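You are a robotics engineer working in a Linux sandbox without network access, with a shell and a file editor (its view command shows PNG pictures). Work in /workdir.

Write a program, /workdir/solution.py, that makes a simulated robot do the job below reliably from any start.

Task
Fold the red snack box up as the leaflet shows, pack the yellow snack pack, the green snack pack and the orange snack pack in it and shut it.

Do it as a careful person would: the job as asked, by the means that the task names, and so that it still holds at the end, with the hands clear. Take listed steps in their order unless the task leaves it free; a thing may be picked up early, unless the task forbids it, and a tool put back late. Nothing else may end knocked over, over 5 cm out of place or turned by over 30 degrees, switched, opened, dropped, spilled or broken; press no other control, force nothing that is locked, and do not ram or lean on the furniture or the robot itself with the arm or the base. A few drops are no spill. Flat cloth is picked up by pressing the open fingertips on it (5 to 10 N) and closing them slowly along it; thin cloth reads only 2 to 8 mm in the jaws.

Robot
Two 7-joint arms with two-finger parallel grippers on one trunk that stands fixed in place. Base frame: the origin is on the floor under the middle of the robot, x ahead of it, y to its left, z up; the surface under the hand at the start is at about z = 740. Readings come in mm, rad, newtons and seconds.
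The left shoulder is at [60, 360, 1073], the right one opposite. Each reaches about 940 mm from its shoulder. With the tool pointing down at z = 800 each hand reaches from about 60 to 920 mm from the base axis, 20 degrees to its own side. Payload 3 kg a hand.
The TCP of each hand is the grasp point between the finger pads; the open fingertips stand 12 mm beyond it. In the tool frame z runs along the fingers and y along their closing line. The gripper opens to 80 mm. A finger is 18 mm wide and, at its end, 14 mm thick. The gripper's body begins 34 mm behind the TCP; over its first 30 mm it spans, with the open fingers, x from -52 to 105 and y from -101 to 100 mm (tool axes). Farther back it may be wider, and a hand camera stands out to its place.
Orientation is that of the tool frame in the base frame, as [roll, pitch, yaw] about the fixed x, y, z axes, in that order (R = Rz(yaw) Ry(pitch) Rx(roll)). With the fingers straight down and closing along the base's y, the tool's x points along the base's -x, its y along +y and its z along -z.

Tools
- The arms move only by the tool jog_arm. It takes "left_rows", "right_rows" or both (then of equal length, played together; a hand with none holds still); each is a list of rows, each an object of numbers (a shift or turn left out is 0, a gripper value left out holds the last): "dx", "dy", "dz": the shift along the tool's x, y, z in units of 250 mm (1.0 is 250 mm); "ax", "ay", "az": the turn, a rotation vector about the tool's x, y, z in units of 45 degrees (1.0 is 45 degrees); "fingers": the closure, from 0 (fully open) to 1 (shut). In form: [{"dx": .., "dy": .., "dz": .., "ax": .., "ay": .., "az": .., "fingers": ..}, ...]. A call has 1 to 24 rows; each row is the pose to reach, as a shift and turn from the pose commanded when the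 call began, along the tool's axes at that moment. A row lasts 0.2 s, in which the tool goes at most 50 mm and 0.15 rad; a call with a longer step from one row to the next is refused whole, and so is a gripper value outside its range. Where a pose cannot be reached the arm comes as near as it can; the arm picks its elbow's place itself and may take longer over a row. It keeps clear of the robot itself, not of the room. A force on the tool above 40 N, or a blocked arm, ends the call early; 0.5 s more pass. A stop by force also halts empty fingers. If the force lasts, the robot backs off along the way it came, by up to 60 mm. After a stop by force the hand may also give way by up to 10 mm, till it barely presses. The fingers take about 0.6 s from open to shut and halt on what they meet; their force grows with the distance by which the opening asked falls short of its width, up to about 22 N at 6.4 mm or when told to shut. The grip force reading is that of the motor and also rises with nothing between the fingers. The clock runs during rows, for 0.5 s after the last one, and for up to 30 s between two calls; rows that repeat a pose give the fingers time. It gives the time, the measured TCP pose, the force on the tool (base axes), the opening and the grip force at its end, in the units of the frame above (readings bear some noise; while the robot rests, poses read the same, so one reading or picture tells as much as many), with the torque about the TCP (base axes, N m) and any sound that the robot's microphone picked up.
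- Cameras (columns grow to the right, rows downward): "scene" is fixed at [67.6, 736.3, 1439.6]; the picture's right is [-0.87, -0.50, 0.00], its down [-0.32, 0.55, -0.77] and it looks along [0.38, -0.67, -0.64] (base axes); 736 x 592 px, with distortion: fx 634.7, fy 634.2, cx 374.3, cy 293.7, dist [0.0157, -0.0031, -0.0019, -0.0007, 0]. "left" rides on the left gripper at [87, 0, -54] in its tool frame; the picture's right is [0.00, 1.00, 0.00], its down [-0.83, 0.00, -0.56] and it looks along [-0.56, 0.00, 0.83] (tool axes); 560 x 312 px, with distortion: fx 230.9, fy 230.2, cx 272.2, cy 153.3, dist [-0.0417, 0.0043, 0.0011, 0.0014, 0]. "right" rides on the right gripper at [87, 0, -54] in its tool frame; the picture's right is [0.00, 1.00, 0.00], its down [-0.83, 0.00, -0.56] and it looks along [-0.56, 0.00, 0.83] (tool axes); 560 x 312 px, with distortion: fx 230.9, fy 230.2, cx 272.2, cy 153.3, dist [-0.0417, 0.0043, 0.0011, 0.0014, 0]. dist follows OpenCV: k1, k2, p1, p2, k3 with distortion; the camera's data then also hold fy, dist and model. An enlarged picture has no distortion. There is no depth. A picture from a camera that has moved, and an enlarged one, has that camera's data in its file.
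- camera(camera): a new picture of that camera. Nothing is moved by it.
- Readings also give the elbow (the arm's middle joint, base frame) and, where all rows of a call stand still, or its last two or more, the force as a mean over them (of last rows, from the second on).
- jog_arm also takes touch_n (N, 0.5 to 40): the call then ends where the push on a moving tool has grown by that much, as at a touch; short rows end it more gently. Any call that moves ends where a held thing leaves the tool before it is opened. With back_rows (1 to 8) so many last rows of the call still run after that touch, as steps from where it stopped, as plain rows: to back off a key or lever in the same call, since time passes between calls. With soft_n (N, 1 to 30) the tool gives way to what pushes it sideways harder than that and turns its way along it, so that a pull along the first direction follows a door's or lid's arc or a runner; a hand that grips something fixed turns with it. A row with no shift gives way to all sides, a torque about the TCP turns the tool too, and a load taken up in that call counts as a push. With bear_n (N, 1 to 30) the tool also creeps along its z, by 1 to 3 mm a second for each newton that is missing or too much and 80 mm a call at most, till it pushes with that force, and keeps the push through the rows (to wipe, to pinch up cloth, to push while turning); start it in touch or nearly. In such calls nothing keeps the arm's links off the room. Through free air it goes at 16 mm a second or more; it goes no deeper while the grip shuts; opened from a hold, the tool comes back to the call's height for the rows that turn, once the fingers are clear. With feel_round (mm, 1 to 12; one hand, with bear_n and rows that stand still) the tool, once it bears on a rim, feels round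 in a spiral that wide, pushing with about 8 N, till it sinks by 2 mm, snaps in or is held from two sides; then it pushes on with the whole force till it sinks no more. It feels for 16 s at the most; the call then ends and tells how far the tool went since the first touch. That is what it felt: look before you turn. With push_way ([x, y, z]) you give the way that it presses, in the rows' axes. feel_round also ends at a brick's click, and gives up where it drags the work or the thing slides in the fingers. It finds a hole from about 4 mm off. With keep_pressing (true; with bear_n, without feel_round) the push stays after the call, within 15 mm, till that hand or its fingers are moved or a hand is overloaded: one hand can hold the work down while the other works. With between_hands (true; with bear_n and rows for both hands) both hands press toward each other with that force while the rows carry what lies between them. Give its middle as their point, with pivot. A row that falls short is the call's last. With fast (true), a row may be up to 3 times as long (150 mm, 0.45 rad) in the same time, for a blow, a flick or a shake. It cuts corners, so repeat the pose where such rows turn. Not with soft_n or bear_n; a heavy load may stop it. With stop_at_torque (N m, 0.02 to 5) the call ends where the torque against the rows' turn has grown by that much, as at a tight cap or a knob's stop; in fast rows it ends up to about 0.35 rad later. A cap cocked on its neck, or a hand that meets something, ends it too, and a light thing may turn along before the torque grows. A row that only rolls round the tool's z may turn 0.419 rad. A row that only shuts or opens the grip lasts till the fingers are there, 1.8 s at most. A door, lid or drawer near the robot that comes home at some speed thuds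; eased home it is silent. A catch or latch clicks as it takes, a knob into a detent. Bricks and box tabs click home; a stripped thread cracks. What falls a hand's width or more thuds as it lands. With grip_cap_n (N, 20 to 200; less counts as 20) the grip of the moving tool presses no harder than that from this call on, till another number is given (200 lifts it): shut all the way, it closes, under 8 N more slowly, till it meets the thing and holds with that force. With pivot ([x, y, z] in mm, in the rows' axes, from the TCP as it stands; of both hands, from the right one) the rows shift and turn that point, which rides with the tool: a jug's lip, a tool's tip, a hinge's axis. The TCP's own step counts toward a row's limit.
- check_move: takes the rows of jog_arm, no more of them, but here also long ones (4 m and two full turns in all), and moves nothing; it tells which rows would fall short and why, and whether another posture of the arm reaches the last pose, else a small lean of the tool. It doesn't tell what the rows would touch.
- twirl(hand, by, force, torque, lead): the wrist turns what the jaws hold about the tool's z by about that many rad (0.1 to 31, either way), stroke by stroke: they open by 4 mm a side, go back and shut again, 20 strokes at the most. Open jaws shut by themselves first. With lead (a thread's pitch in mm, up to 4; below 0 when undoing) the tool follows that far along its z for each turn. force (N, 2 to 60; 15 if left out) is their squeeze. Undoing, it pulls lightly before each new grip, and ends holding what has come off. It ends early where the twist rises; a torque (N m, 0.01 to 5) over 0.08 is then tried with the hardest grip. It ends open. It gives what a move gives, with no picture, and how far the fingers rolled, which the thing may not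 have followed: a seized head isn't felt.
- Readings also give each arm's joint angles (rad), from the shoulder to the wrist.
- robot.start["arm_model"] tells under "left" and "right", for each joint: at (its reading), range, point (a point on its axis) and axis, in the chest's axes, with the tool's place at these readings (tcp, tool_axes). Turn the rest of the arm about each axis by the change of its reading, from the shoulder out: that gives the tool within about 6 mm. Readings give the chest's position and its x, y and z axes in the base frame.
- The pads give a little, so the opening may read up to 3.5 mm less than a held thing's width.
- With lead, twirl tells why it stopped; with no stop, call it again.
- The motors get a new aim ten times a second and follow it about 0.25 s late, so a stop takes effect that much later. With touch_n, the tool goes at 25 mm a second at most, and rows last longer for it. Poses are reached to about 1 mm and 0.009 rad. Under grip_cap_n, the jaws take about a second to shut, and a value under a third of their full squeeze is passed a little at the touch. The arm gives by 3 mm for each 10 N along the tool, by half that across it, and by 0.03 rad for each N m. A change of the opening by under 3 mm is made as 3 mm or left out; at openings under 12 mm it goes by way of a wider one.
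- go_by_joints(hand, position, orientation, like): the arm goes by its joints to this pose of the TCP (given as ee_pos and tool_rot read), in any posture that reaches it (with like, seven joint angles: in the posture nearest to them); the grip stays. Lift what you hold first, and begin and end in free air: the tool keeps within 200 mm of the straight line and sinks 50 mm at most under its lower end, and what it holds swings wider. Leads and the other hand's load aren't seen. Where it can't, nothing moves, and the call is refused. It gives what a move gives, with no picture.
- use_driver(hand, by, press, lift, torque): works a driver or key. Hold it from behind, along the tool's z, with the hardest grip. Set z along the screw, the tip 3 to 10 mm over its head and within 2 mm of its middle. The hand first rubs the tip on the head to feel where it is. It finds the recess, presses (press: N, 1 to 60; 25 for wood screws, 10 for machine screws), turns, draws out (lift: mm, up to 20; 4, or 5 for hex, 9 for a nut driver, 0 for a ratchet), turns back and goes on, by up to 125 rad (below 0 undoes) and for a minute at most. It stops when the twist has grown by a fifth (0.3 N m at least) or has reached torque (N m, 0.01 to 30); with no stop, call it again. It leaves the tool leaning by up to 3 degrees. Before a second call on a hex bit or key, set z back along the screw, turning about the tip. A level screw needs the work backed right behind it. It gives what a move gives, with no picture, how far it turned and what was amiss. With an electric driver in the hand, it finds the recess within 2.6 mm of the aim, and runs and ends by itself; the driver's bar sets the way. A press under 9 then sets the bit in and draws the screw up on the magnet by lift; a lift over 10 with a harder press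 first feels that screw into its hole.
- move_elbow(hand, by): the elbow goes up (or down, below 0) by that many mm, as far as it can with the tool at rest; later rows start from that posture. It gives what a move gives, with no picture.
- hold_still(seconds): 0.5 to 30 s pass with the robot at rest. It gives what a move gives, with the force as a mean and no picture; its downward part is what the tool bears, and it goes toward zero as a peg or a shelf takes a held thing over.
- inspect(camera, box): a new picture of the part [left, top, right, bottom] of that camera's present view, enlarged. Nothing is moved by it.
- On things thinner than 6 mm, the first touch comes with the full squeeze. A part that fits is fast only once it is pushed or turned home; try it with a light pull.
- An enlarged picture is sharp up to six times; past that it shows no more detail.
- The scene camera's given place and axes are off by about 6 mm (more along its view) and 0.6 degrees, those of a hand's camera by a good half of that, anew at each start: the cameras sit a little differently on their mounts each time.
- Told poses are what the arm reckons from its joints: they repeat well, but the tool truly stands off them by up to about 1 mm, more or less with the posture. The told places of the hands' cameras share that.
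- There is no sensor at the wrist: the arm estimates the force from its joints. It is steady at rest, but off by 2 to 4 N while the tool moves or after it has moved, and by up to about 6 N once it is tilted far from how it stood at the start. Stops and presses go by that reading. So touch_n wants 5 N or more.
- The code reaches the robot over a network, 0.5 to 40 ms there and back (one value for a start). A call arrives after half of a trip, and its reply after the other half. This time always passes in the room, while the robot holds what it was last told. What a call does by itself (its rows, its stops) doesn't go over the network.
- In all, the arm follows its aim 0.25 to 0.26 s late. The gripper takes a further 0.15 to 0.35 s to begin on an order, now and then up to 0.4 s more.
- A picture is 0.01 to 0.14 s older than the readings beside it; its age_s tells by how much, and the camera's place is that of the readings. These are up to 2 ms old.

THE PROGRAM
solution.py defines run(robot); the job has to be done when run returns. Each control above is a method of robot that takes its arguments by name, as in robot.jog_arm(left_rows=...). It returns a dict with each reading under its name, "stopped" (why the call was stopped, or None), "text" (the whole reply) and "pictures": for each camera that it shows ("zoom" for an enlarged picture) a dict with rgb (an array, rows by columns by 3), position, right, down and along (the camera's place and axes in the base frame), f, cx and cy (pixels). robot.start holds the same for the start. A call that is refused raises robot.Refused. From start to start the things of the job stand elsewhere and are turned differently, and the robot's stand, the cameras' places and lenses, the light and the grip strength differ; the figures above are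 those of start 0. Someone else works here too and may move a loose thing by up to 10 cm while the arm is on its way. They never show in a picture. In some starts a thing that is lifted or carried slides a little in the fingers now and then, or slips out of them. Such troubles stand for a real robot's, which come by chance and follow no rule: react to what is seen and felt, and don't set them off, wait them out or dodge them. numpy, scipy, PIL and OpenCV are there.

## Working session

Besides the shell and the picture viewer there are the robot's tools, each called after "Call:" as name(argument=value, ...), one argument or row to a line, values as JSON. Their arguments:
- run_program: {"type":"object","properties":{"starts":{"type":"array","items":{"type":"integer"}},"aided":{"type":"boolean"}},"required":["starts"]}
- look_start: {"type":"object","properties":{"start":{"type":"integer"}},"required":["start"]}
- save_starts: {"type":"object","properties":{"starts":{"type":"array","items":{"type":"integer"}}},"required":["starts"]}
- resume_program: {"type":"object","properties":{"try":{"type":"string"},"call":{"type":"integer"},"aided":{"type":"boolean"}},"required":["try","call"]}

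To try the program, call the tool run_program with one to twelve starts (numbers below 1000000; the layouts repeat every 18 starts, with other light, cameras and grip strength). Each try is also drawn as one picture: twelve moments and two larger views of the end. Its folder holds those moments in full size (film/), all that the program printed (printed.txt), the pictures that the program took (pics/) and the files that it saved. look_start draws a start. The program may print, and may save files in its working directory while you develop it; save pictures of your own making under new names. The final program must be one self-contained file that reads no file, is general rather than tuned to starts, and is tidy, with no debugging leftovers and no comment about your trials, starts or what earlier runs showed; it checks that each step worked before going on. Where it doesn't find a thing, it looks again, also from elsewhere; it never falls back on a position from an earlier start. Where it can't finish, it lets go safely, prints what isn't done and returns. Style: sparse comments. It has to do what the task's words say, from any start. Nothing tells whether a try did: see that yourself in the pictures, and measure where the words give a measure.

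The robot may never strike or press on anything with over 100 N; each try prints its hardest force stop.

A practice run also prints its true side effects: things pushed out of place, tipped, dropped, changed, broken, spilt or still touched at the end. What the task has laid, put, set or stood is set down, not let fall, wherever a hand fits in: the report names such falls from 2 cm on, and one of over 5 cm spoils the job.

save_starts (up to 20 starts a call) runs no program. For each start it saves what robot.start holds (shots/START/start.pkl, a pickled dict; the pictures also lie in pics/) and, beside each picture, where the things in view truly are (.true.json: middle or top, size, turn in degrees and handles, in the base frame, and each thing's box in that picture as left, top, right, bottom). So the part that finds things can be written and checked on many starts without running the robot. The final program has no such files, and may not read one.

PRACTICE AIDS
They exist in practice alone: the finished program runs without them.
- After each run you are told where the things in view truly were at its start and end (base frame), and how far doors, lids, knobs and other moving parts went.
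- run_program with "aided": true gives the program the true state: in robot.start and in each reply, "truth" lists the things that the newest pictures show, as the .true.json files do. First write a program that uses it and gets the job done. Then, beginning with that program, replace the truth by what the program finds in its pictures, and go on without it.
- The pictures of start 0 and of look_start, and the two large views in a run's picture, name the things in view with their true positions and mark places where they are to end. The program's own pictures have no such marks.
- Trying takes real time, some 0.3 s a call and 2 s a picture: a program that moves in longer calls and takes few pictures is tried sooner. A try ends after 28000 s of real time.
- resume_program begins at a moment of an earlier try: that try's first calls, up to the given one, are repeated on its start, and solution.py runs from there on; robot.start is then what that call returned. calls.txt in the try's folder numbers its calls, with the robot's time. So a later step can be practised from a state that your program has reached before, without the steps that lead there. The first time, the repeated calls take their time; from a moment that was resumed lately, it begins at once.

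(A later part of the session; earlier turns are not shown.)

```bash
cd /workdir/dev && for f in e1.py e2.py e3.py e5.py e6.py e7.py e9.py e10.py; do echo "--- $f"; cat $f; done; echo; cat fake.py; cat k1.py; cat util.py mont.py
```

```text
--- e1.py

def run(robot):
    b = Bot(robot); b.scene = robot.start["pictures"]["scene"]
    c = np.array(b.truth()["box"]["centre"])
    R = turn(Y, 34) @ DOWN
    b.go(left=[(vec(c[0]+40, c[1], 960), R)], right=[(vec(c[0], c[1]-380, 1100), DOWN)])
    for dy, box in ((-110, [130, 20, 400, 200]), (110, [130, 20, 400, 200]), (260, [130, 20, 400, 200])):
        b.go(left=[(vec(c[0]+40, c[1]+dy, 960), R)])
        b.now = robot.inspect(camera="left", box=box)
    b.go(left=[(vec(450, 150, 1000), turn(Z,-90) @ turn(Y, -56) @ DOWN)], right=[(vec(450, -100, 1000), turn(Z,90) @ DOWN, 30)]); b.show()
    b.now = robot.inspect(camera="left", box=[200, 130, 350, 290])
    b.now = robot.inspect(camera="left", box=[240, 150, 310, 210])
    b.go(right=[(vec(450, -100, 1000), DOWN, 0)]); b.show()
    b.now = robot.inspect(camera="left", box=[160, 130, 380, 310])
    b.now = robot.inspect(camera="left", box=[240, 150, 310, 210])
    b.now = robot.inspect(camera="left", box=[120, 200, 220, 280])
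--- e2.py

def run(robot):
    b = Bot(robot); b.scene = b.snap("scene")
    c = np.array(b.truth()["box"]["centre"]); c[2] = 752
    RL = turn(X, -20) @ turn(Z, -90) @ DOWN
    b.move("left", [(c + vec(25, 75, 50), RL), (c + vec(58, 65, 50), RL, 30), (c + vec(58, 65, 22), RL)])
    b.move("left", [(c + vec(58, 65, 5),)], step=3, touch_n=8)
    b.play({"left": [(*b.cmd["left"], None)] * 5}, bear_n=30, keep_pressing=True, push_way=list(RL.T @ -Z))
    R = turn(X, 12) @ turn(Z, 90) @ DOWN
    def rp(u, z, R=R): return c + vec(u, -45, z) - R @ tip
    def st(tag):
        p, R = b.pose("right"); T = b.truth()
        return "%s %s F%s a=%.1f x%d y%.0f" % (tag, p + R @ tip - c, b.force("right"), T["left side"]["now"], T["box"]["centre"][0], T["box"]["yaw"])
    tip = vec(0, -14, 12)
    def arc(a, r=49):
        t = np.radians(a); return rp(-86.5 - r * np.cos(t) - 1.5 * np.sin(t), 1.5 + r * np.sin(t) - 1.5 * np.cos(t) - 12)
    a0 = 20
    for a in (50, 75, 95, 115, 135, 150, 150):
        b.move("right", [(rp(-145, 0) * [1, 1, 0] + arc(a0) * [0, 0, 1], R), (arc(a0),)], step=10)
        b.play({"right": [(arc(x), R, None) for x in np.arange(a0, a + 1, 5)]}); s = st("load")
        b.now = robot.hold_still(seconds=1 if a0 < 90 else 20); s += st(" hold")[-35:]
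        b.move("right", [(arc(min(a, 70)),), (rp(-145, 0) * [1, 1, 0] + arc(min(a, 70)) * [0, 0, 1], R)], step=6); s += " | free %.1f" % b.truth()["left side"]["now"]
        b.now = robot.hold_still(seconds=8); print(s, "later %.1f" % b.truth()["left side"]["now"])
        a0 = 5 * int(b.T["left side"]["now"] / 5)
--- e3.py

def run(robot):
    b = Bot(robot)
    G = true_frame(b)
    fold_ears(b)
    b.go({"right": [G.pose((0, -300, 150), 0)], "left": [G.pose((-100, 400, 250), 0)]})
    snap(b, G.o, 200); st(b, "end")
--- e5.py

def run(robot):
    b = Bot(robot)
    G = true_frame(b)
    fold_sides(b)
    if min(truth(b)[n]["now"] for n in ("left side", "right side")) < 75: return
    fold_ears(b)
    b.go({"right": [G.pose((0, -300, 150), 0)], "left": [G.pose((-100, 400, 250), 0)]})
    snap(b, G.o, 200); st(b, "end")
--- e6.py

def run(robot):
    b = Bot(robot)
    F = true_frame(b)
    b.go({"left": [F.pose((15, 130, 150), -180, gap=80)], "right": [F.pose((-40, -100, 100), 150, gap=30)]})
    hold(b, "left", F.pose((15, 128, 3), -180, gap=80), 15, above=80)
    h = "right"
    for su, top, wait in ((-1, 160, 0), (1, 160, 4)):
        sv = -1; yaw = 90; side = 88
        c, s = cs(side)
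        up, inward = vec(su * c, 0, s), vec(-su * s, 0, c)
        def at(a, gap, height=24, r=54):
            p = vec(su * 86.5, sv * 88.4, 1.5) + height * up + r * (sv * cs(a)[0] * Y + cs(a)[1] * inward)
            return F.pose(p, yaw + su * sv * a, (su * (90 - side), 0), gap)
        b.move(h, [at(73, 30, 80), at(73, 30)], 25)
        snap(b, cam="right"); st(b, "start")
        b.move(h, [at(73, 6)])
        b.move(h, [at(a, 6) for a in np.linspace(80, top, 14)]); st(b, "top", h, F)
        if wait: b.now.update(robot.hold_still(seconds=wait)); st(b, "held", h, F)
        b.move(h, [at(a, 6) for a in np.linspace(top, 100, 9)])
        b.move(h, [at(100, 40)] * 2); st(b, "free from 100")
        for a in (88, 75):
            b.move(h, [at(a, 40), at(a, 40)]); b.move(h, [at(a, 5)] * 2); st(b, "caged")
            b.move(h, [at(a, 40)] * 2); st(b, "free from %d" % a)
        b.move(h, [at(75, 40, 85)])
--- e7.py

def run(robot):
    b = Bot(robot)
    G = true_frame(b)
    fold_ears(b)
    b.go({"right": [G.pose((0, -300, 150), 0)], "left": [G.pose((-100, 400, 250), 0)]})
    snap(b, G.o, 200); st(b, "end")
--- e9.py

def run(robot):
    b = Bot(robot)
    G = Frame((470, -80, 752), 0)
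    pinch_front(b, true_frame(b)); carry_box(b, G); st(b, "drag3")
    free_front(b); pinch_side(b, G); lift_lid(b, G); shut(b, G)
    b.go({"right": [G.pose((0, -188, 150), 90)], "left": [G.pose((20, 450, 200), 0)]})
    b.now.update(robot.hold_still(seconds=5))
    snap(b, G.world((0, 0, 0)), 200); st(b, "end")
--- e10.py

def run(robot):
    b = Bot(robot)
    G = Frame((470, -80, 752), 0)
    lift_lid(b, G); shut(b, G)
    b.go({"right": [G.pose((0, -188, 150), 90)], "left": [G.pose((20, 450, 200), 0)]})
    b.now.update(robot.hold_still(seconds=5))
    snap(b, G.world((0, 0, 0)), 200); st(b, "end")

"""Kinematic stand-in for the robot: reports reach, joint margins and arm-arm clearance."""
import pickle, numpy as np
from scipy.spatial.transform import Rotation as Rot
from scipy.spatial import cKDTree
ST = pickle.load(open('/workdir/shots/4/start.pkl', 'rb'))
CH = np.array([0, 0, 1073.])

def rot(a, t):
    K = np.array([[0, -a[2], a[1]], [a[2], 0, -a[0]], [-a[1], a[0], 0]])
    return np.eye(3) + np.sin(t) * K + (1 - np.cos(t)) * K @ K

def seg(a, b, r, s=12):
    n = max(2, int(np.linalg.norm(b - a) / s))
    return np.c_[a + np.linspace(0, 1, n)[:, None] * (b - a), np.full(n, r)]

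def boxp(x, y, z, s=10):
    g = [np.linspace(a, c, max(2, int((c - a) / s) + 1)) for a, c in (x, y, z)]
    P = np.stack(np.meshgrid(*g, indexing="ij"), -1)
    m = np.ones(P.shape[:3], bool); m[1:-1, 1:-1, 1:-1] = False
    return P[m]
BODY = np.vstack([boxp((-28, 28), (-101, 101), (-100, -34)), boxp((-52, -30), (-25, 25), (-100, -34)), boxp((30, 115), (-22, 22), (-90, -48))])

class Arm:
    def __init__(s, h):
        m = ST['arm_model'][h]; s.h = h
        s.at = np.array(m['at']); s.rng = np.array(m['range']); s.P = np.array(m['point']) + CH
        s.A = np.array(m['axis']); s.A /= np.linalg.norm(s.A, axis=1)[:, None]
        s.tcp = np.array(m['tcp']) + CH; s.R0 = np.array(m['tool_axes']).T
        s.q = s.at.copy(); P, A = s.P, s.A
        x = s.R0[:, 0]; A = A * np.array([1, 1, 1, 1, 1, 1, 1] if h == 'left' else [-1, 1, -1, 1, -1, 1, -1])[:, None]
        s.caps = [(2, seg(P[1], P[2], 60)), (3, seg(P[3] - 60 * A[3], P[3] + 60 * A[3], 58)),
                  (4, seg(P[4] + A[4] * 384, P[4] + A[4] * 220, 56)), (4, seg(P[4] + A[4] * 220, P[4] + A[4] * 180 + 50 * A[5], 48)),
                  (4, seg(P[4] + A[4] * 150 + 80 * A[5], P[4] + A[4] * 40 + 95 * A[5], 28)), (4, seg(P[5] + 55 * A[5], P[5] + 78 * A[5], 52)),
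                  (5, seg(P[5], P[6] + 107 * A[6], 50)), (5, seg(P[6] + 140 * A[6], P[6] + 40 * A[6], 46)), (6, seg(P[6] + 24 * A[6], P[6] + 22 * A[6] + 70 * x, 22))]
    def fk(s, q):
        R, t = np.eye(3), np.zeros(3); T = []; ax = []; pt = []
        for i in range(7):
            a, p = R @ s.A[i], R @ s.P[i] + t
            Ri = rot(a, q[i] - s.at[i]); R, t = Ri @ R, Ri @ (t - p) + p
            T.append((R, t)); ax.append(a); pt.append(p)
        return R @ s.tcp + t, R @ s.R0, np.array(ax), np.array(pt), T
    def swing(s, pt):
        ax = pt[4] - pt[0]; ax /= np.linalg.norm(ax); r = pt[3] - pt[0]; r = r - ax * (r @ ax); up = np.array([0, 0, 1.]) - ax * ax[2]
        return np.arctan2(np.cross(up, r) @ ax, up @ r) * (-1 if s.h == 'left' else 1)
    def ik(s, p, R, sw=None):
        q = s.q; lo, hi = s.rng.T
        for it in range(60):
            tp, tR, ax, pt, _ = s.fk(q)
            e = np.r_[(p - tp) / 300, Rot.from_matrix(R @ tR.T).as_rotvec()]
            if np.abs(e).max() < 1e-3: break
            J = np.vstack([np.cross(ax, tp - pt).T / 300, ax.T])
            dq = J.T @ np.linalg.solve(J @ J.T + 1e-4 * np.eye(6), e)
            stuck = ((q >= hi) & (dq > 0)) | ((q <= lo) & (dq < 0))
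            if stuck.any():
                J = J * ~stuck; dq = J.T @ np.linalg.solve(J @ J.T + 1e-4 * np.eye(6), e)
            q = np.clip(q + dq / max(1, np.abs(dq).max() / 0.08), lo, hi)
        s.q = q
        s.err = np.linalg.norm(s.fk(q)[0] - p) + 100 * np.linalg.norm(Rot.from_matrix(R @ s.fk(q)[1].T).as_rotvec())
    def spheres(s, gap):
        p, R, ax, pt, T = s.fk(s.q)
        out = [np.c_[c[:, :3] @ T[i][0].T + T[i][1], c[:, 3]] for i, c in s.caps]
        f = [boxp((-9, 9), sorted((k * gap / 2, k * (gap / 2 + w))), z) for k in (-1, 1) for w, z in ((14, (-8, 12)), (25, (-34, -20)))]
        return np.vstack(out), p + np.vstack([BODY] + f) @ R.T

def clearance(a, b):
    (Sa, Ha), (Sb, Hb) = a, b
    d = {'arms': (np.linalg.norm(Sa[:, None, :3] - Sb[None, :, :3], axis=2) - Sa[:, None, 3] - Sb[None, :, 3]).min()}
    ta, tb = cKDTree(Ha), cKDTree(Hb)
    d['Larm-Rhand'] = (tb.query(Sa[:, :3])[0] - Sa[:, 3]).min(); d['Rarm-Lhand'] = (ta.query(Sb[:, :3])[0] - Sb[:, 3]).min()
    d['hands'] = ta.query(Hb, distance_upper_bound=60)[0].min()
    return d

class Fake:
    class Refused(Exception): pass
    def __init__(s, sw=0.0):
        s.arm = {h: Arm(h) for h in ('left', 'right')}; s.sw = sw; s.t = 0; s.log = {}; s.tag = ''
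        s.cmd = {h: a.fk(a.q)[:2] for h, a in s.arm.items()}; s.gap = {h: 80. for h in s.arm}
        for a in s.arm.values(): a.err = 0
        s.start = s.read()
    def read(s):
        r = {'stopped': None, 'text': 't: ', 't': s.t, 'pictures': {}}
        for h, a in s.arm.items():
            r.update({h + '_ee_pos': s.cmd[h][0], h + '_tool_rot': Rot.from_matrix(s.cmd[h][1]).as_euler('xyz'), h + '_ft_force': [0, 0, 0], h + '_ft_torque': [0, 0, 0],
                      h + '_opening': s.gap[h], h + '_grasp_force': 0, h + '_elbow': a.fk(a.q)[3][3], h + '_joint angles': a.q})
        return r
    def note(s):
        L = s.log.setdefault(s.tag, {})
        S = [s.arm[h].spheres(s.gap[h]) for h in s.arm]
        d = clearance(*S)
        for h, x in zip('LR', S): d[h + ' floor'] = min(x[1][:len(BODY), 2].min(), (x[0][:, 2] - x[0][:, 3]).min()) - 752
        for h, a in s.arm.items():
            m = np.degrees(np.minimum(a.q - a.rng[:, 0], a.rng[:, 1] - a.q))
            d['%s q%d' % (h[0].upper(), m.argmin() + 1)] = m.min(); d[h[0].upper() + ' miss'] = -a.err
            pt = a.fk(a.q)[3]; d[h[0].upper() + ' out'] = 480 - abs(pt[3][1]); d[h[0].upper() + ' swing'] = 45 - abs(np.degrees(a.swing(pt)))
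            d[h[0].upper() + ' reach'] = 719 - np.linalg.norm(a.fk(a.q)[3][4] - a.P[0])
        for k, v in d.items(): L[k] = min(L.get(k, 1e9), v)
    def jog_arm(s, left_rows=None, right_rows=None, **o):
        rows = {h: r for h, r in (('left', left_rows), ('right', right_rows)) if r}
        n = len(next(iter(rows.values()))); base = dict(s.cmd)
        if 'touch_n' in o: n = max(1, int(n * 0.55))
        for k in range(n):
            for h, r in rows.items():
                g = lambda *ks: np.array([r[k].get(x, 0) for x in ks])
                p0, R0 = base[h]
                s.cmd[h] = p0 + R0 @ g('dx', 'dy', 'dz') * 250, R0 @ Rot.from_rotvec(g('ax', 'ay', 'az') * np.pi / 4).as_matrix()
                if 'fingers' in r[k]: s.gap[h] = 80 * (1 - r[k]['fingers'])
                if k % 2 == 0 or k == n - 1: s.arm[h].ik(*s.cmd[h], s.sw)
            if k % 2 == 0 or k == n - 1: s.note()
        s.t += 0.2 * n + 0.5
        return s.read()
    def go_by_joints(s, hand, position, orientation, like):
        a = s.arm[hand]; s.cmd[hand] = np.array(position), Rot.from_euler('xyz', orientation).as_matrix()
        a.q = np.array(like, float); a.ik(*s.cmd[hand]); a.ik(*s.cmd[hand]); s.note(); s.t += 3
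        return s.read()
    def hold_still(s, seconds): s.t += seconds; return s.read()
    def report(s, title):
        out = []
        for tag, L in s.log.items():
            lim = lambda k: -3 if 'miss' in k else 0 if 'out' in k or 'swing' in k else 8 if k == 'hands' or 'floor' in k else 10 if ' q' in k else 12 if 'reach' in k else 33
            bad = ['%s %.0f' % (k, v) for k, v in L.items() if v < lim(k)]
            if bad and tag: out.append('[%s: %s]' % (tag, ', '.join(bad)))
        print(title, ' '.join(out) or 'ok')
import sys; from fake import *
for f in ('lib.py','fold.py','lid.py','pack.py'): exec(open(f).read())
def st(*a): pass
def snap(*a,**k): pass
def tag(b,n): b.robot.tag=n
for bx,by in ((495,70),(432,208),(445,220),(539,168),(636,160)):
    r=Fake(); b=Bot(r); G=Frame((bx-70,max(by-265,-80),752),0)
    b.go({"left":[ROOM.pose((470,420,1000),0)],"right":[G.pose((0,-88,120),0)]})
    b.straighten('left'); b.straighten('right'); fold_pair(b,G,205,82,39); crease_flap(b,G)
    tag(b,'drag3'); pinch_front(b,G); G=Frame((max(bx-70,min(bx+10,460)),G.o[1],752),0); carry_box(b,G); free_front(b)
    raise_lid(b,G); shut(b,G)
    r.report('%d %d'%(bx,by))
import json,glob,numpy as np,cv2
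from PIL import Image
def load(f):
    d=json.load(open(f[:-4]+'.json')); d={k:(np.array(v) if isinstance(v,list) else v) for k,v in d.items()}
    d['rgb']=np.array(Image.open(f).convert('RGB')); return d
def project(c,P):
    d=np.asarray(P,float)-c['position']; z=d@c['along']; x=d@c['right']/z; y=d@c['down']/z
    if c.get('dist') is not None:
        k1,k2,p1,p2,k3=c['dist']; r2=x*x+y*y; k=1+r2*(k1+r2*(k2+r2*k3))
        x,y=x*k+2*p1*x*y+p2*(r2+2*x*x), y*k+p1*(r2+2*y*y)+2*p2*x*y
    return np.stack([c['cx']+c['f']*x,c['cy']+c.get('fy',c['f'])*y],-1)
def plane(c,o,a,b,ar,br,s):
    A,B=np.meshgrid(np.arange(ar[0],ar[1],s),np.arange(br[0],br[1],s))
    P=np.asarray(o)+A[...,None]*np.asarray(a)+B[...,None]*np.asarray(b)
    uv=project(c,P).astype(np.float32)
    return cv2.remap(c['rgb'],uv[...,0],uv[...,1],cv2.INTER_CUBIC)
def grid(im,ar,br,s,step=10):
    im=im.copy(); ov=im.copy()
    for a in range(int(np.ceil(ar[0]/step))*step,int(ar[1]),step):
        x=int(round((a-ar[0])/s)); cv2.line(ov,(x,0),(x,im.shape[0]),(0,255,255) if a%(5*step)==0 else (255,255,255),1)
    for a in range(int(np.ceil(br[0]/step))*step,int(br[1]),step):
        x=int(round((a-br[0])/s)); cv2.line(ov,(0,x),(im.shape[1],x),(0,255,255) if a%(5*step)==0 else (255,255,255),1)
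    im=cv2.addWeighted(im,0.72,ov,0.28,0)
    for a in range(int(np.ceil(ar[0]/step/5))*step*5,int(ar[1]),step*5): cv2.putText(im,str(a),(int((a-ar[0])/s)+2,12),0,0.45,(0,255,255),1)
    for a in range(int(np.ceil(br[0]/step/5))*step*5,int(br[1]),step*5): cv2.putText(im,str(a),(2,int((a-br[0])/s)-2),0,0.45,(0,255,255),1)
    return im
import sys,glob
from PIL import Image, ImageDraw
# mont.py run first last cols width [glob]
run=sorted(glob.glob('/workdir/runs/%s*'%sys.argv[1]))[-1]
a,b=int(sys.argv[2]),int(sys.argv[3]); cols=int(sys.argv[4]); w=int(sys.argv[5])
pat=sys.argv[6] if len(sys.argv)>6 else '*'
fs=[f for f in sorted(glob.glob(run+'/pics/*_%s.png'%pat)) if a<=int(f.split('/')[-1].split('_')[0])<=b]
ims=[Image.open(f) for f in fs]
ims=[i.resize((w,int(i.size[1]*w/i.size[0])),Image.LANCZOS) for i in ims]
rows=[ims[i:i+cols] for i in range(0,len(ims),cols)]
H=sum(max(i.size[1] for i in r) for r in rows)
W=Image.new('RGB',(w*min(cols,len(ims)),H)); y=0;k=0
for r in rows:
    for j,i in enumerate(r):
        W.paste(i,(j*w,y)); ImageDraw.Draw(W).text((j*w+3,y+3),fs[k].split('/')[-1],fill=(255,255,0)); k+=1
    y+=max(i.size[1] for i in r)
W.save('/tmp/m.png'); print(run,len(fs),W.size)
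```

```bash
cd /workdir && ls runs | tail -5; ls runs/050_start4; cat runs/050_start4/printed.txt; ls runs/050_start4/*.png
```

```text
046_start4
047_start4
048_start4
049_start4
050_start4
calls.txt
film
film.png
joints.txt
pics
printed.txt
solution.py
   elbow t=404 right swing -20 at [  82. -192. 1352.]
in z0=0.4 hold[-6.2 -6.  21.8] t=419 [-39.2   9.1   0.6] F[-1.9 13.3  2.5] box 428,-80,753 y0 t0 nS=90 fS=90 nBE=89 fBE=89 IW=86 nW=92 fW=94
up hold[-5.3 -6.1 21.1] t=422 [-23.1   9.3  31.2] F[-1.3 11.8  6.7] box 428,-80,753 y0 t0 FL=51
out t=424 box 428,-80,753 y0 t0 FL=22
53 hold[-5.5 -6.2 21.4] t=426 [-20.7   8.8  24. ] F[ 0.5  0.9 -4.6] box 428,-80,753 y0 t0 FL=55
top T[0.03, -0.27, 0.07] t=431 [18.6  8.7 25.3] F[-3.1  0.9  4.7] box 428,-80,753 y0 t0 FL=129
rest t=436 box 428,-79,753 y0 t0 FL=72
pinched 3.0 t=445 [-82.1 235.8  23.4] F[-0.3 -0.1  0. ] box 428,-79,753 y0 t0 nW=90
   elbow t=447 right swing 13 at [ 238. -213. 1304.]
lifted t=447 [-82.3 225.9  53.3] F[-0.4  2.1 -2.2] box 428,-80,754 y0 t0 BW=7 LID=8
under t=450 [ 42.6 296.1  43.2] F[-1.3  0.7 -2.5] box 428,-80,754 y0 t0 
let go t=453 box 428,-81,754 y0 t0 WT=93
anchored t=459 box 428,-79,754 y0 t0 
60 t=463 [ 41.8 203.  174.7] F[-1.4  0.9 -2.7] box 428,-79,754 y0 t0 BW=47 LID=13
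112 t=466 [ 41.4  38.6 186. ] F[-1.   2.7 -1.1] box 428,-79,753 y0 t0 BW=90 LID=22
62 t=473 [ 42.  196.1 177.9] F[-2.7 -0.2 -1.2] box 428,-79,754 y0 t0 FW=90 BW=53 LID=10
free t=475 box 428,-79,753 y0 t0 
stop t=480 [ -0.3 -93.8  45.2] F[-0.5 -0.2  1. ] box 428,-79,753 y0 t0  bw~53
112 t=483 [ 41.5  45.7 174.2] F[-3.1  4.1 -0.2] box 428,-80,753 y0 t0 BW=90 LID=21
   elbow t=485 left swing 22 at [ 270.  355. 1323.]
135 t=485 [ 41.5  -0.1 144.4] F[-0.5  1.9 -0.8] box 428,-80,753 y-1 t0 LID=44
slid t=487 [41.8 39.8 80.1] F[-1.5 -1.2 -0.1] box 428,-79,753 y-1 t0 LID=62
slid 2 t=490 [41.9 36.9 77. ] F[-0.8 -0.3  0. ] box 428,-79,753 y-1 t0 LID=66
straddle t=492 [42.1 25.3 79.9] F[-0.1  1.9 -0.1] box 428,-80,753 y-1 t0 
flap in t=496 [ -0.1 -71.6  82.9] F[-1.5 -2.9 -0.7] box 428,-80,753 y-1 t0 nFE=90 FL=110
76 t=498 [ -0.2 -75.6  59.8] F[-0.4 -2.3  0.6] box 429,-80,753 y-1 t0 LID=76 FL=108
   elbow t=500 left swing 2 at [ 232.  236. 1322.]
83 t=500 [  0.1 -78.6  59.6] F[-0.6 -3.2 -0.8] box 429,-79,753 y0 t0 BW=89 LID=84 FL=103
away t=502 box 429,-80,753 y0 t0 FL=94
94 t=504 [42.2 13.9 49. ] F[-1.1 -1.2  4. ] box 429,-80,753 y-1 t0 LID=93 FL=87
8 up t=506 box 429,-80,753 y-1 t0 
33 up t=508 box 429,-80,753 y-1 t0 
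left off t=510 box 429,-80,753 y-1 t0  bw~88
wait t=526 box 429,-80,753 y-1 t0  bw~88
wait t=541 box 429,-80,753 y-1 t0  bw~88
end t=546 box 429,-80,753 y-1 t0 nS=90 fS=90 nFE=90 fBE=90 FW=89 WT=92 IW=87 LID=94 nW=90 fW=94 FL=86 bw~88
runs/050_start4/film.png
```

View /workdir/runs/050_start4/film.png

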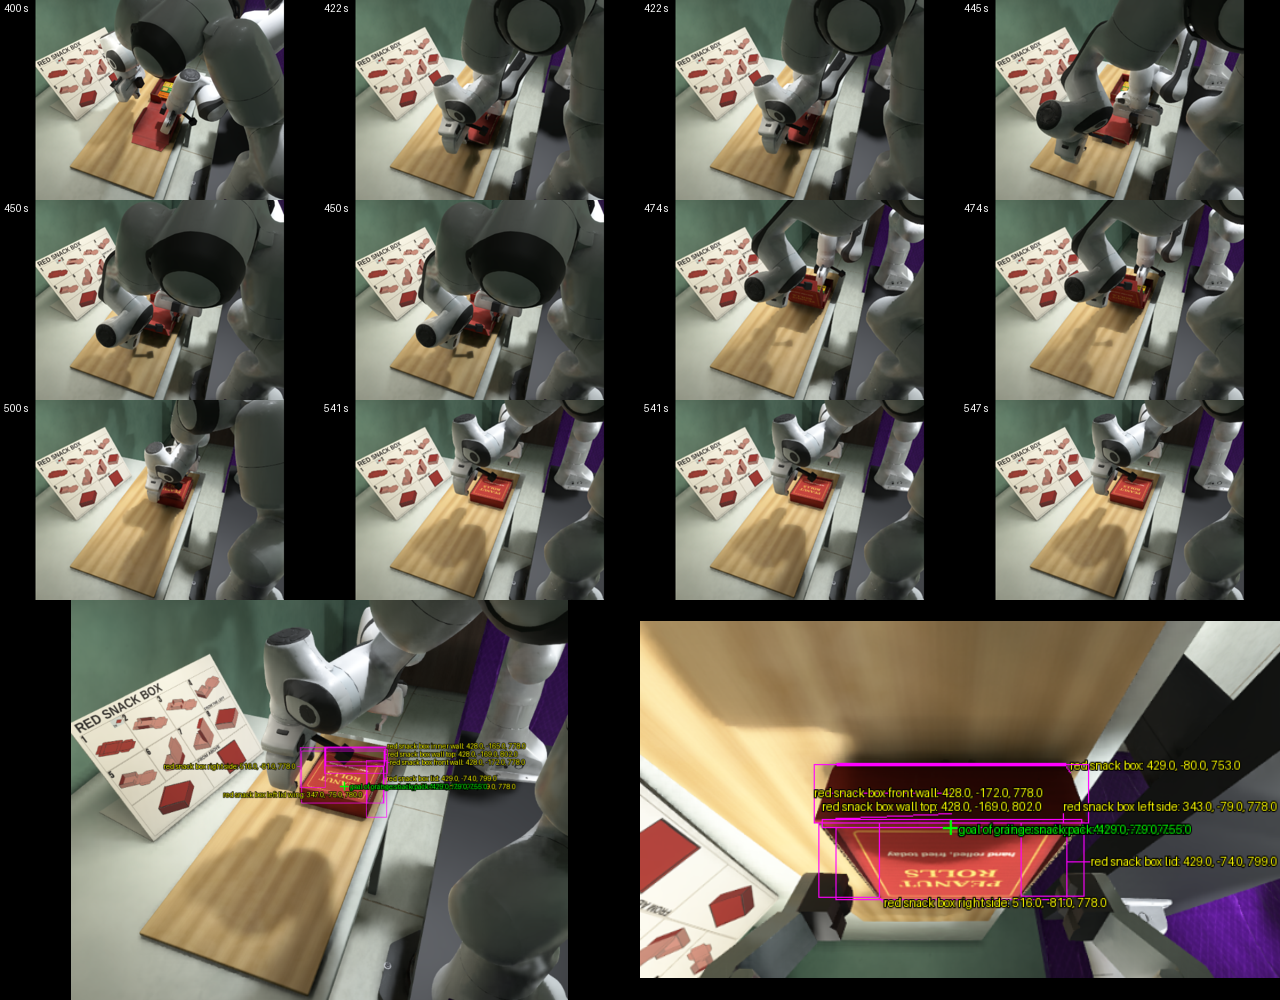

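```bash
cd /workdir && for r in 029 031 036 038 039; do echo "== $r"; cut -c1-170 runs/${r}_start4/printed.txt; done
```

```text
== 029
   elbow t=86 right swing 21 at [ 271. -266. 1304.]
ear top t=88 [-69.  -40.1  26. ] F[ 1.6 -0.1  2.1] box 462,83,754 y-2 t1 nS=76 nFE=152 fBE=-33 BW=-2 LID=2
held t=92 [-69.  -39.8  25.1] F[ 1.1  2.3 -0.4] box 462,83,754 y-2 t0 nS=78 nFE=154 fBE=-33 BW=-2
   ! t=93.5 (left tool)
ear rest t=97 box 462,83,754 y-2 t0 nS=81 nFE=90 nBE=-30 fBE=-33
   elbow t=107 right swing -10 at [ 220. -167. 1282.]
ear top t=108 [ 68.8 -39.3  27.1] F[-3.6 -3.2  3.9] box 462,83,754 y-2 t0 fS=80 nFE=90 fFE=154
held t=113 [ 69.1 -39.2  27.1] F[-2.1 -2.3  2.3] box 463,83,754 y-2 t0 fS=80 nFE=90 fFE=154
ear rest t=117 box 463,83,754 y-2 t0 fS=83 nFE=90 fFE=90
   elbow t=135 left swing 35 at [ 274.  432. 1309.]
ear top t=136 [-69.6  42.1  27.6] F[1.7 2.3 1. ] box 463,83,753 y-2 t0 nS=79 fS=83 nFE=90 fFE=89 nBE=153 fBE=-33
held t=141 [-70.   42.   27.7] F[2.4 2.  2. ] box 463,83,753 y-2 t0 nS=79 fS=83 nFE=90 fFE=89 nBE=154 fBE=-33
   ! t=142.1 (left tool)
ear rest t=146 box 463,83,753 y-2 t0 nS=82 fS=83 nFE=90 fFE=89 nBE=89 fBE=-33
   elbow t=156 left swing 7 at [ 262.  298. 1322.]
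ear top t=157 [70.1 42.7 26.4] F[-3.5 -0.3 -0.4] box 464,83,753 y-2 t0 nS=82 fS=74 nFE=90 fFE=89 nBE=89 fBE=151
held t=162 [70.2 41.6 26. ] F[-2.7 -2.9 -1.5] box 464,83,754 y-2 t0 nS=82 fS=76 nFE=90 fFE=89 nBE=89 fBE=153
   ! t=163.8 (left tool)
ear rest t=168 box 464,83,754 y-2 t0 nS=82 fS=79 nFE=90 fFE=89 nBE=89 fBE=89
nudge t=172 [-99.7  10.6  32.4] F[-4.7 -1.  -1.7] box 464,83,754 y-2 t0 nS=92 fS=79 nFE=90 fFE=89 nBE=89 fBE=89
nudged t=174 box 464,83,754 y-2 t0 nS=90 fS=79 nFE=90 fFE=89 nBE=89 fBE=89
nudge t=179 [99.2 10.3 32.4] F[ 3.1 -0.9 -3.5] box 464,84,754 y-2 t0 nS=90 fS=92 nFE=90 fFE=89 nBE=89 fBE=89
nudged t=180 box 464,84,754 y-2 t0 nS=90 fS=90 nFE=90 fFE=89 nBE=89 fBE=89
end t=185 box 464,83,754 y-2 t0 nS=90 fS=90 nFE=90 fFE=89
== 031
in t=200 [ -11.5 -207.2    0.8] F[ 1.  -9.4  3.3] box 464,83,753 y-2 t0 nFE=90 fFE=89 nBE=89 fBE=89
arc 18 t=201 [ -12.3 -200.7   26.6] F[-3.  -6.7  0.9] box 464,84,753 y-2 t0 nFE=90 fFE=89 nBE=89 fBE=89 FW=9 WT=9 IW=8
   elbow t=204 right swing 27 at [ 270. -411. 1318.]
arc 55 t=204 [ -11.7 -156.7   68.8] F[-2.1 -3.6  1.8] box 464,84,753 y-2 t0 nFE=90 fFE=89 nBE=89 fBE=89 FW=26 WT=41 IW=14
90 t=206 [-11.7 -91.8  89.3] F[-1.8 -3.5  1.7] box 464,84,753 y-2 t0 nFE=90 fFE=89 nBE=89 fBE=89 FW=53 WT=57 IW=12
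(-78, 85, 60) t=207 [-11.5 -78.5  85.3] F[ 0.4 -3.5  2.2] box 464,84,753 y-2 t0 nFE=90 fFE=89 nBE=89 fBE=89 FW=58 WT=64 IW=11
(-66, 78, 60) t=208 [-11.6 -66.5  78.8] F[-2.3 -2.9  3.1] box 464,84,753 y-2 t0 nFE=90 fFE=89 nBE=89 fBE=89 FW=64 WT=72 IW=11
(-60, 70, 50) t=210 [-11.6 -60.3  70.4] F[ 0.4 -2.2  2.2] box 464,84,753 y-2 t0 nS=90 nFE=90 fFE=89 nBE=89 fBE=89 FW=65 WT=84 IW=10
(-55, 64, 43) t=211 [-11.5 -55.7  64. ] F[-1.9 -4.   4.9] box 464,84,753 y-2 t0 nS=90 nFE=90 fFE=89 nBE=89 fBE=89 FW=69 WT=91 IW=9
(-49, 60, 38) t=212 [-11.4 -49.5  60.8] F[-3.6 -3.1  4.8] box 464,84,753 y-2 t0 nS=90 nFE=90 fFE=89 nBE=89 fBE=89 FW=85 WT=85 IW=8
(30, 27, 38) t=212 [-11.  -76.3  39.2] F[-0.2 -1.1  2.8] box 464,84,753 y-2 t0 nS=90 nFE=90 fFE=90 nBE=89 fBE=89 FW=89 WT=93 IW=8
(26, 22, 38) t=213 [-11.2 -75.3  34.4] F[-1.4 -0.6  5.2] box 464,84,753 y-2 t0 nS=90 nFE=92 fFE=90 nBE=89 fBE=89 FW=90 WT=97 IW=12
(20, 14, 34) t=214 [-11.1 -75.4  26.3] F[-2.  -0.9  6.1] box 464,84,753 y-2 t0 nS=90 nFE=91 fFE=90 nBE=89 fBE=89 FW=90 WT=98 IW=31
   elbow t=216 right swing 5 at [ 243. -235. 1313.]
   ! t=216.4 (left tool)
   HANDS 15 mm apart, row 2, t=216.4
   HANDS 15 mm apart, row 0, t=217.1
(14, 8, 26) t=217 [-10.8 -79.7  18.2] F[0.9 0.8 4.5] box 464,84,753 y-2 t0 nS=90 nFE=90 fFE=90 nBE=89 fBE=89 FW=90 WT=98 IW=54
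   HANDS 15 mm apart, row 0, t=218.4
(14, 4, 18) t=218 [-11.7 -81.5  16.5] F[0.  4.3 2.2] box 464,84,753 y-2 t0 nS=90 nFE=90 fFE=90 nBE=89 fBE=89 FW=89 WT=97 IW=62
   HANDS 14 mm apart, row 0, t=219.3
gap 21.5 t=219 [-11.4 -82.8  17.2] F[ 0.3 10.4  3.6] box 465,83,753 y-2 t0 nS=90 nFE=90 fFE=90 nBE=89 fBE=89 FW=89 WT=96 IW=63
   HANDS 14 mm apart, row 0, t=220.4
gap 21.5 t=220 [-11.4 -83.   17.2] F[ 0.3 10.   4. ] box 465,83,753 y-2 t0 nS=90 nFE=90 fFE=90 nBE=89 fBE=89 FW=89 WT=96 IW=64
   HANDS 14 mm apart, row 0, t=222.4
open t=222 [-11.8 -82.8  17.1] F[-0.6  1.6  0.5] box 465,83,753 y-2 t0 nS=90 nFE=90 fFE=90 nBE=89 fBE=89 FW=88 WT=94 IW=60
   HANDS 13 mm apart, row 0, t=224.1
end t=224 [-10.9 -88.6  93.7] F[ 0.4 -0.3 -1. ] box 465,83,753 y-2 t0 nS=90 nFE=89 fFE=89 nBE=89 fBE=89 FW=50 WT=56 IW=34
   HANDS 15 mm apart, row 2, t=225.2
released t=225 box 465,83,753 y-2 t0 nS=90 nFE=89 fFE=89 nBE=89 fBE=89 FW=50 WT=56 IW=34
== 036
touch t=242 [-45.4 -77.8  53.2] F[-0.4 -0.5  0.2] box 465,83,754 y-2 t0 nS=90 fS=90 nBE=89 fBE=89 FW=90 WT=80 IW=98
press t=244 [-45.  -76.9  50. ] F[-2.2 -1.2 13.6] box 465,83,753 y-2 t0 nS=90 fS=90 nBE=89 fBE=89 FW=90 WT=92 IW=87
_grasp_force: 14.6
right_joint angles: [0.653, 0.379, 0.134, 2.342, -0.124, 0.426, -0.646]
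right_elbow: [206.1, -233.9, 1336.0]
right joints allow a turn about the tool's z of: [3.491, -3.665]
chest position: [-0.3, -0.1, 1073.0]
chest axes: [[1.0, 0.0, 0.0002], [0.0, 1.0, 0.0], [-0.0002, 0.0, 1.0]]
press t=246 [-45.  -76.8  49.7] F[-5.5 -4.1 23.7] box 465,83,753 y-2 t0 nS=90 fS=90 nBE=89 fBE=89 FW=90 WT=94 IW=85
   ! t=246.9 right off by [ -0.3  -0.9 -13.7] F [-0.6 -1.  -0.7]
up t=247 box 464,82,753 y-2 t0 nS=90 fS=90 nBE=89 fBE=89 FW=89 WT=94 IW=85
   ! t=248.6 stopped in row 5 (right hand): the force on the tool passed its limit at 65 N (the readings are from after the stop); the commanded pose is now the measured 
touch t=250 [ 46.  -78.5  52. ] F[0.8 0.  1.2] box 464,83,753 y-2 t0 nS=90 fS=90 nBE=89 fBE=89 FW=90 WT=94 IW=85
press t=252 [ 46.2 -77.8  51.8] F[-4.  -1.8 15.1] box 464,83,754 y-2 t0 nS=90 fS=90 nBE=89 fBE=89 FW=90 WT=94 IW=85
: [0.552, 0.504, 0.127, 2.103, -0.119, 0.545, -0.773]
right_elbow: [246.0, -234.2, 1310.0]
right joints allow a turn about the tool's z of: [3.491, -3.491]
chest position: [-0.5, -0.1, 1073.0]
chest axes: [[1.0, 0.0, 0.0004], [0.0, 1.0, 0.0], [-0.0004, 0.0, 1.0]]
stops so far: 1, the hardest at 65 N
press t=254 [ 46.3 -77.5  51.6] F[-5.3 -3.7 25.4] box 464,83,754 y-2 t0 nS=90 fS=90 nBE=89 fBE=89 FW=90 WT=94 IW=85
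   ! t=254.9 right off by [ -0.7  -0.3 -13.1] F [ 0.3  0.8 -0.2]
up t=255 box 464,83,754 y-2 t0 nS=90 fS=90 nBE=89 fBE=89 FW=89 WT=94 IW=85
   ! t=257.8 right off by [ -0.9  -0.5 -12.9] F [-0.1  0.2 -0.2]
end t=258 box 464,83,754 y-2 t0 nS=90 fS=90 nBE=89 fBE=89 FW=89 WT=94 IW=85
== 038
grip 41.4 8N t=266 [ 548.3 -251.8  758.5] F[-0.1  0.1  1. ] box 464,83,754 y-2 t0 fS=90 nBE=89 FW=89 WT=94 IW=85
set t=272 [  0.6 -33.7   9.5] F[ 0.6 -1.3  1.4] box 464,83,753 y-2 t0 nS=90 fS=90 nBE=89 fBE=89 FW=89 WT=94 IW=85
grip 41.1 8N t=281 [ 651.  -264.2  757.5] F[-0.8  0.1  0.9] box 464,82,753 y-2 t0 nBE=89 fBE=89 FW=90 WT=94 IW=85
set t=287 [ 0.2 26.3  8.3] F[ 1.3 -0.7  1.3] box 464,82,753 y-2 t0 nS=90 fS=90 nBE=89 fBE=89 FW=90 WT=94 IW=85
grip 41.4 8N t=302 [ 364.4 -304.1  758.2] F[-1.   1.5  0.7] box 464,82,753 y-2 t0 nS=90 nBE=89 fBE=89 FW=90 WT=94 IW=85
set t=308 [ 0.8 59.8  9.2] F[ 0.3  0.3 -0.3] box 464,82,753 y-2 t0 nS=90 fS=90 nBE=89 fBE=89 FW=90 WT=94 IW=85
[(array([  1.5, -44. ,  13. ]), -2.0), (array([ 1.1, -2. , 13. ]), -2.0), (array([ 0.4, 45. , 13. ]), 178.0)]
dragged t=329 box 425,-80,753 y0 t0 nS=90 fS=90 fFE=90 nBE=89 fBE=89 FW=89 WT=93 IW=86
in z0=-4.2 hold[-3.5  1.  20.9] t=345 [-37.9   8.4  -3.8] F[-6.7 -0.6 -0.1] box 426,-81,754 y0 t0 nS=90 fS=90 fFE=90 nBE=89 fBE=89
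   elbow t=348 right swing -25 at [  25. -111. 1282.]
up hold[ 1.   2.5 24. ] t=348 [-22.8   8.1  25.1] F[-8.6 -1.  -0.9] box 429,-81,754 y0 t0 nS=90 fS=90 fFE=90 nBE=89 fBE=89 nW=44
115 hold[ 2.6  1.9 20.4] t=351 [ 8.8  8.8 30. ] F[-5.6  0.5 -0.3] box 429,-81,754 y0 t0 nS=90 fS=90 fFE=90 nBE=89 fBE=89 nW=102
top T[0.24, -0.18, -0.11] t=353 [29.8  8.5 12.5] F[-1.8  0.4  8.8] box 429,-81,753 y0 t0 nS=90 fS=90 fFE=90 nBE=89 fBE=89 nW=160
held t=357 [29.8  8.5 12.3] F[-2.   0.2  8.6] box 429,-81,753 y0 t0 nS=90 fS=90 fFE=90 nBE=89 fBE=89 nW=161
rest t=360 box 429,-81,754 y0 t0 nS=90 fS=90 fFE=90 nBE=89 fBE=89 nW=92
in z0=0.4 hold[-6.9 -3.3 23.3] t=374 [-41.4   7.8   2.4] F[14.7  1.1  0. ] box 427,-80,754 y0 t0 nS=90 fS=90 nBE=89 fBE=89 IW=86 nW=92 fW=3
up hold[-6.2 -3.6 21.4] t=376 [-25.9   7.9  32.2] F[14.   4.4  6.1] box 427,-80,754 y0 t0 nS=90 fS=90 nBE=89 fBE=89 IW=86 nW=92 fW=50
   elbow t=380 left swing 23 at [ 306.  351. 1287.]
   ! t=379.5 left off by [ 5.4  3.1 11.9] F [ 1.3 12.2 31.1]
115 hold[-7.4 -3.1 23.7] t=380 [ 6.9  5.8 41.5] F[ 1.3 12.2 31.1] box 426,-80,754 y0 t0 nS=90 fS=90 fFE=90 nBE=89 fBE=89 nW=92 fW=98
   ! t=380.8 stopped in row 4 (left hand): the force on the tool passed its limit at 48 N (the readings are from after the stop); the commanded pose is now the measured o
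top T[0.06, -0.09, -0.19] t=381 [15.5  6.6 40.1] F[1.9 0.4 1.3] box 421,-82,753 y3 t0 nS=90 fS=90 fFE=90 nBE=89 fBE=89 nW=92 fW=94
held t=384 [16.   7.  39.3] F[ 3.2 -2.   0.8] box 421,-82,753 y3 t0 nS=90 fS=90 fFE=90 nBE=89 fBE=89 nW=92 fW=94
rest t=388 box 420,-82,753 y3 t0 nS=90 fS=90 fFE=90 nBE=89 fBE=89 nW=92 fW=75
   elbow t=395 left swing -0 at [ 142.  351. 1389.]
in z0=0.4 t=406 [-38.4   0.2   0.3] F[-0.6 11.8 -1.8] box 420,-82,753 y3 t0 nS=90 fS=90 nBE=89 fBE=89 IW=86 nW=92 fW=75
top t=410 [12.6  1.5 29.8] F[1.1 5.5 2. ] box 420,-82,753 y3 t0 nS=90 fS=90 nBE=89 fBE=89 IW=86 nW=92 fW=75 FL=114
rest t=413 box 421,-82,753 y3 t0 nS=90 fS=90 nBE=89 fBE=89 IW=86 nW=92 fW=75 FL=56
   elbow t=418 right swing 14 at [ 107. -428. 1389.]
end t=418 box 420,-82,753 y3 t0 nS=90 fS=90 nFE=90 fFE=90 nBE=89 fBE=89 FW=89 WT=93 IW=86 fW=75 FL=56
== 039
in z0=-4.3 hold[-3.9  2.  23.6] t=345 [-37.8   9.1  -4.7] F[-7.2 -0.2  0.3] box 426,-80,754 y0 t0 nS=90 fS=90 nBE=89 fBE=89 IW=86
up hold[ 1.4  2.2 21.6] t=348 [-23.5   8.3  22.3] F[-8.8 -3.5  0.4] box 429,-81,754 y0 t0 nS=90 fS=90 nBE=89 fBE=89 IW=86 nW=42
out t=350 box 429,-81,754 y0 t0 nS=90 fS=90 nBE=89 fBE=89 IW=86 nW=17
   elbow t=352 right swing -26 at [  26. -110. 1280.]
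53 hold[ 1.9  1.7 21.2] t=352 [-20.1   8.4  23.4] F[-6.5 -1.  -3.4] box 429,-81,754 y0 t0 nS=90 fS=90 nBE=89 fBE=89 IW=86 nW=46
top T[0.16, -0.11, -0.01] t=359 [31.1  9.5 13.1] F[ 0.2 -1.3 10.3] box 429,-81,753 y0 t0 nS=90 fS=90 nBE=89 fBE=89 IW=86 nW=160
held t=363 [31.   9.5 13. ] F[ 0. -1. 10.] box 429,-81,753 y0 t0 nS=90 fS=90 nBE=89 fBE=89 IW=86 nW=160
rest t=366 box 429,-81,754 y0 t0 nS=90 fS=90 nBE=89 fBE=89 IW=86 nW=92
in z0=0.4 hold[-8.9 -3.3 22. ] t=380 [-41.1   8.5   3.1] F[16.4  4.1 -0.5] box 427,-80,754 y0 t0 nS=90 fS=90 nBE=89 fBE=89 IW=86 nW=92 fW=5
up hold[-8.6 -3.1 21.4] t=382 [-24.3   8.7  31.8] F[9.7 1.7 4. ] box 427,-80,754 y0 t0 nS=90 fS=90 nBE=89 fBE=89 IW=86 nW=92 fW=54
out t=384 box 427,-80,754 y0 t0 nS=90 fS=90 nBE=89 fBE=89 nW=92 fW=24
53 hold[-8.5 -2.9 22.3] t=387 [-19.4   9.8  23.5] F[ 3.4  0.1 -4.8] box 427,-79,754 y0 t0 nS=90 fS=90 nBE=89 fBE=89 IW=86 nW=92 fW=57
   elbow t=392 left swing 24 at [ 311.  351. 1282.]
top T[-0.14, -0.22, 0.03] t=394 [27.  10.  13.1] F[ 0.2  3.  12.7] box 427,-79,753 y0 t0 nS=90 fS=90 nBE=89 fBE=89 IW=86 nW=92 fW=163
held t=397 [27.  10.  12.9] F[ 0.4  2.5 12.1] box 427,-79,753 y0 t0 nS=90 fS=90 nBE=89 fBE=89 IW=86 nW=92 fW=164
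rest t=400 box 427,-79,754 y0 t0 nS=90 fS=90 nBE=89 fBE=89 IW=86 nW=92 fW=94
   elbow t=410 left swing -1 at [ 136.  353. 1391.]
in z0=0.5 hold[-5.8 -5.1 21.8] t=419 [-39.6  10.1   0.9] F[-0.3 12.9  2.2] box 428,-80,753 y0 t0 nS=90 fS=90 nBE=89 fBE=89 IW=86 nW=92 fW=94
up hold[-5.2 -5.7 21.4] t=422 [-23.   10.2  31. ] F[-1.4 13.3  7.2] box 428,-80,753 y0 t0 nS=90 fS=90 nBE=89 fBE=89 IW=86 nW=92 fW=94 FL=50
out t=423 box 428,-80,753 y0 t0 nS=90 fS=90 nBE=89 fBE=89 IW=86 nW=92 fW=94 FL=21
53 hold[-5.1 -6.1 22.4] t=426 [-19.6   9.6  23.8] F[ 2.3  3.1 -5.4] box 428,-80,753 y0 t0 nS=90 fS=90 nBE=89 fBE=89 IW=86 nW=92 fW=94 FL=56
top T[0.14, 0.03, -0.09] t=430 [13.3  9.5 28.8] F[0.2 2.  2.2] box 428,-80,753 y0 t0 nS=90 fS=90 nBE=89 fBE=89 IW=86 nW=92 fW=94 FL=117
rest t=434 box 428,-80,753 y0 t0 nS=90 fS=90 nBE=89 fBE=89 IW=86 nW=92 fW=94 FL=58
end t=438 box 428,-80,753 y0 t0 nS=90 fS=90 nBE=89 fBE=89 FW=89 WT=93 IW=86 fW=94 FL=58
```

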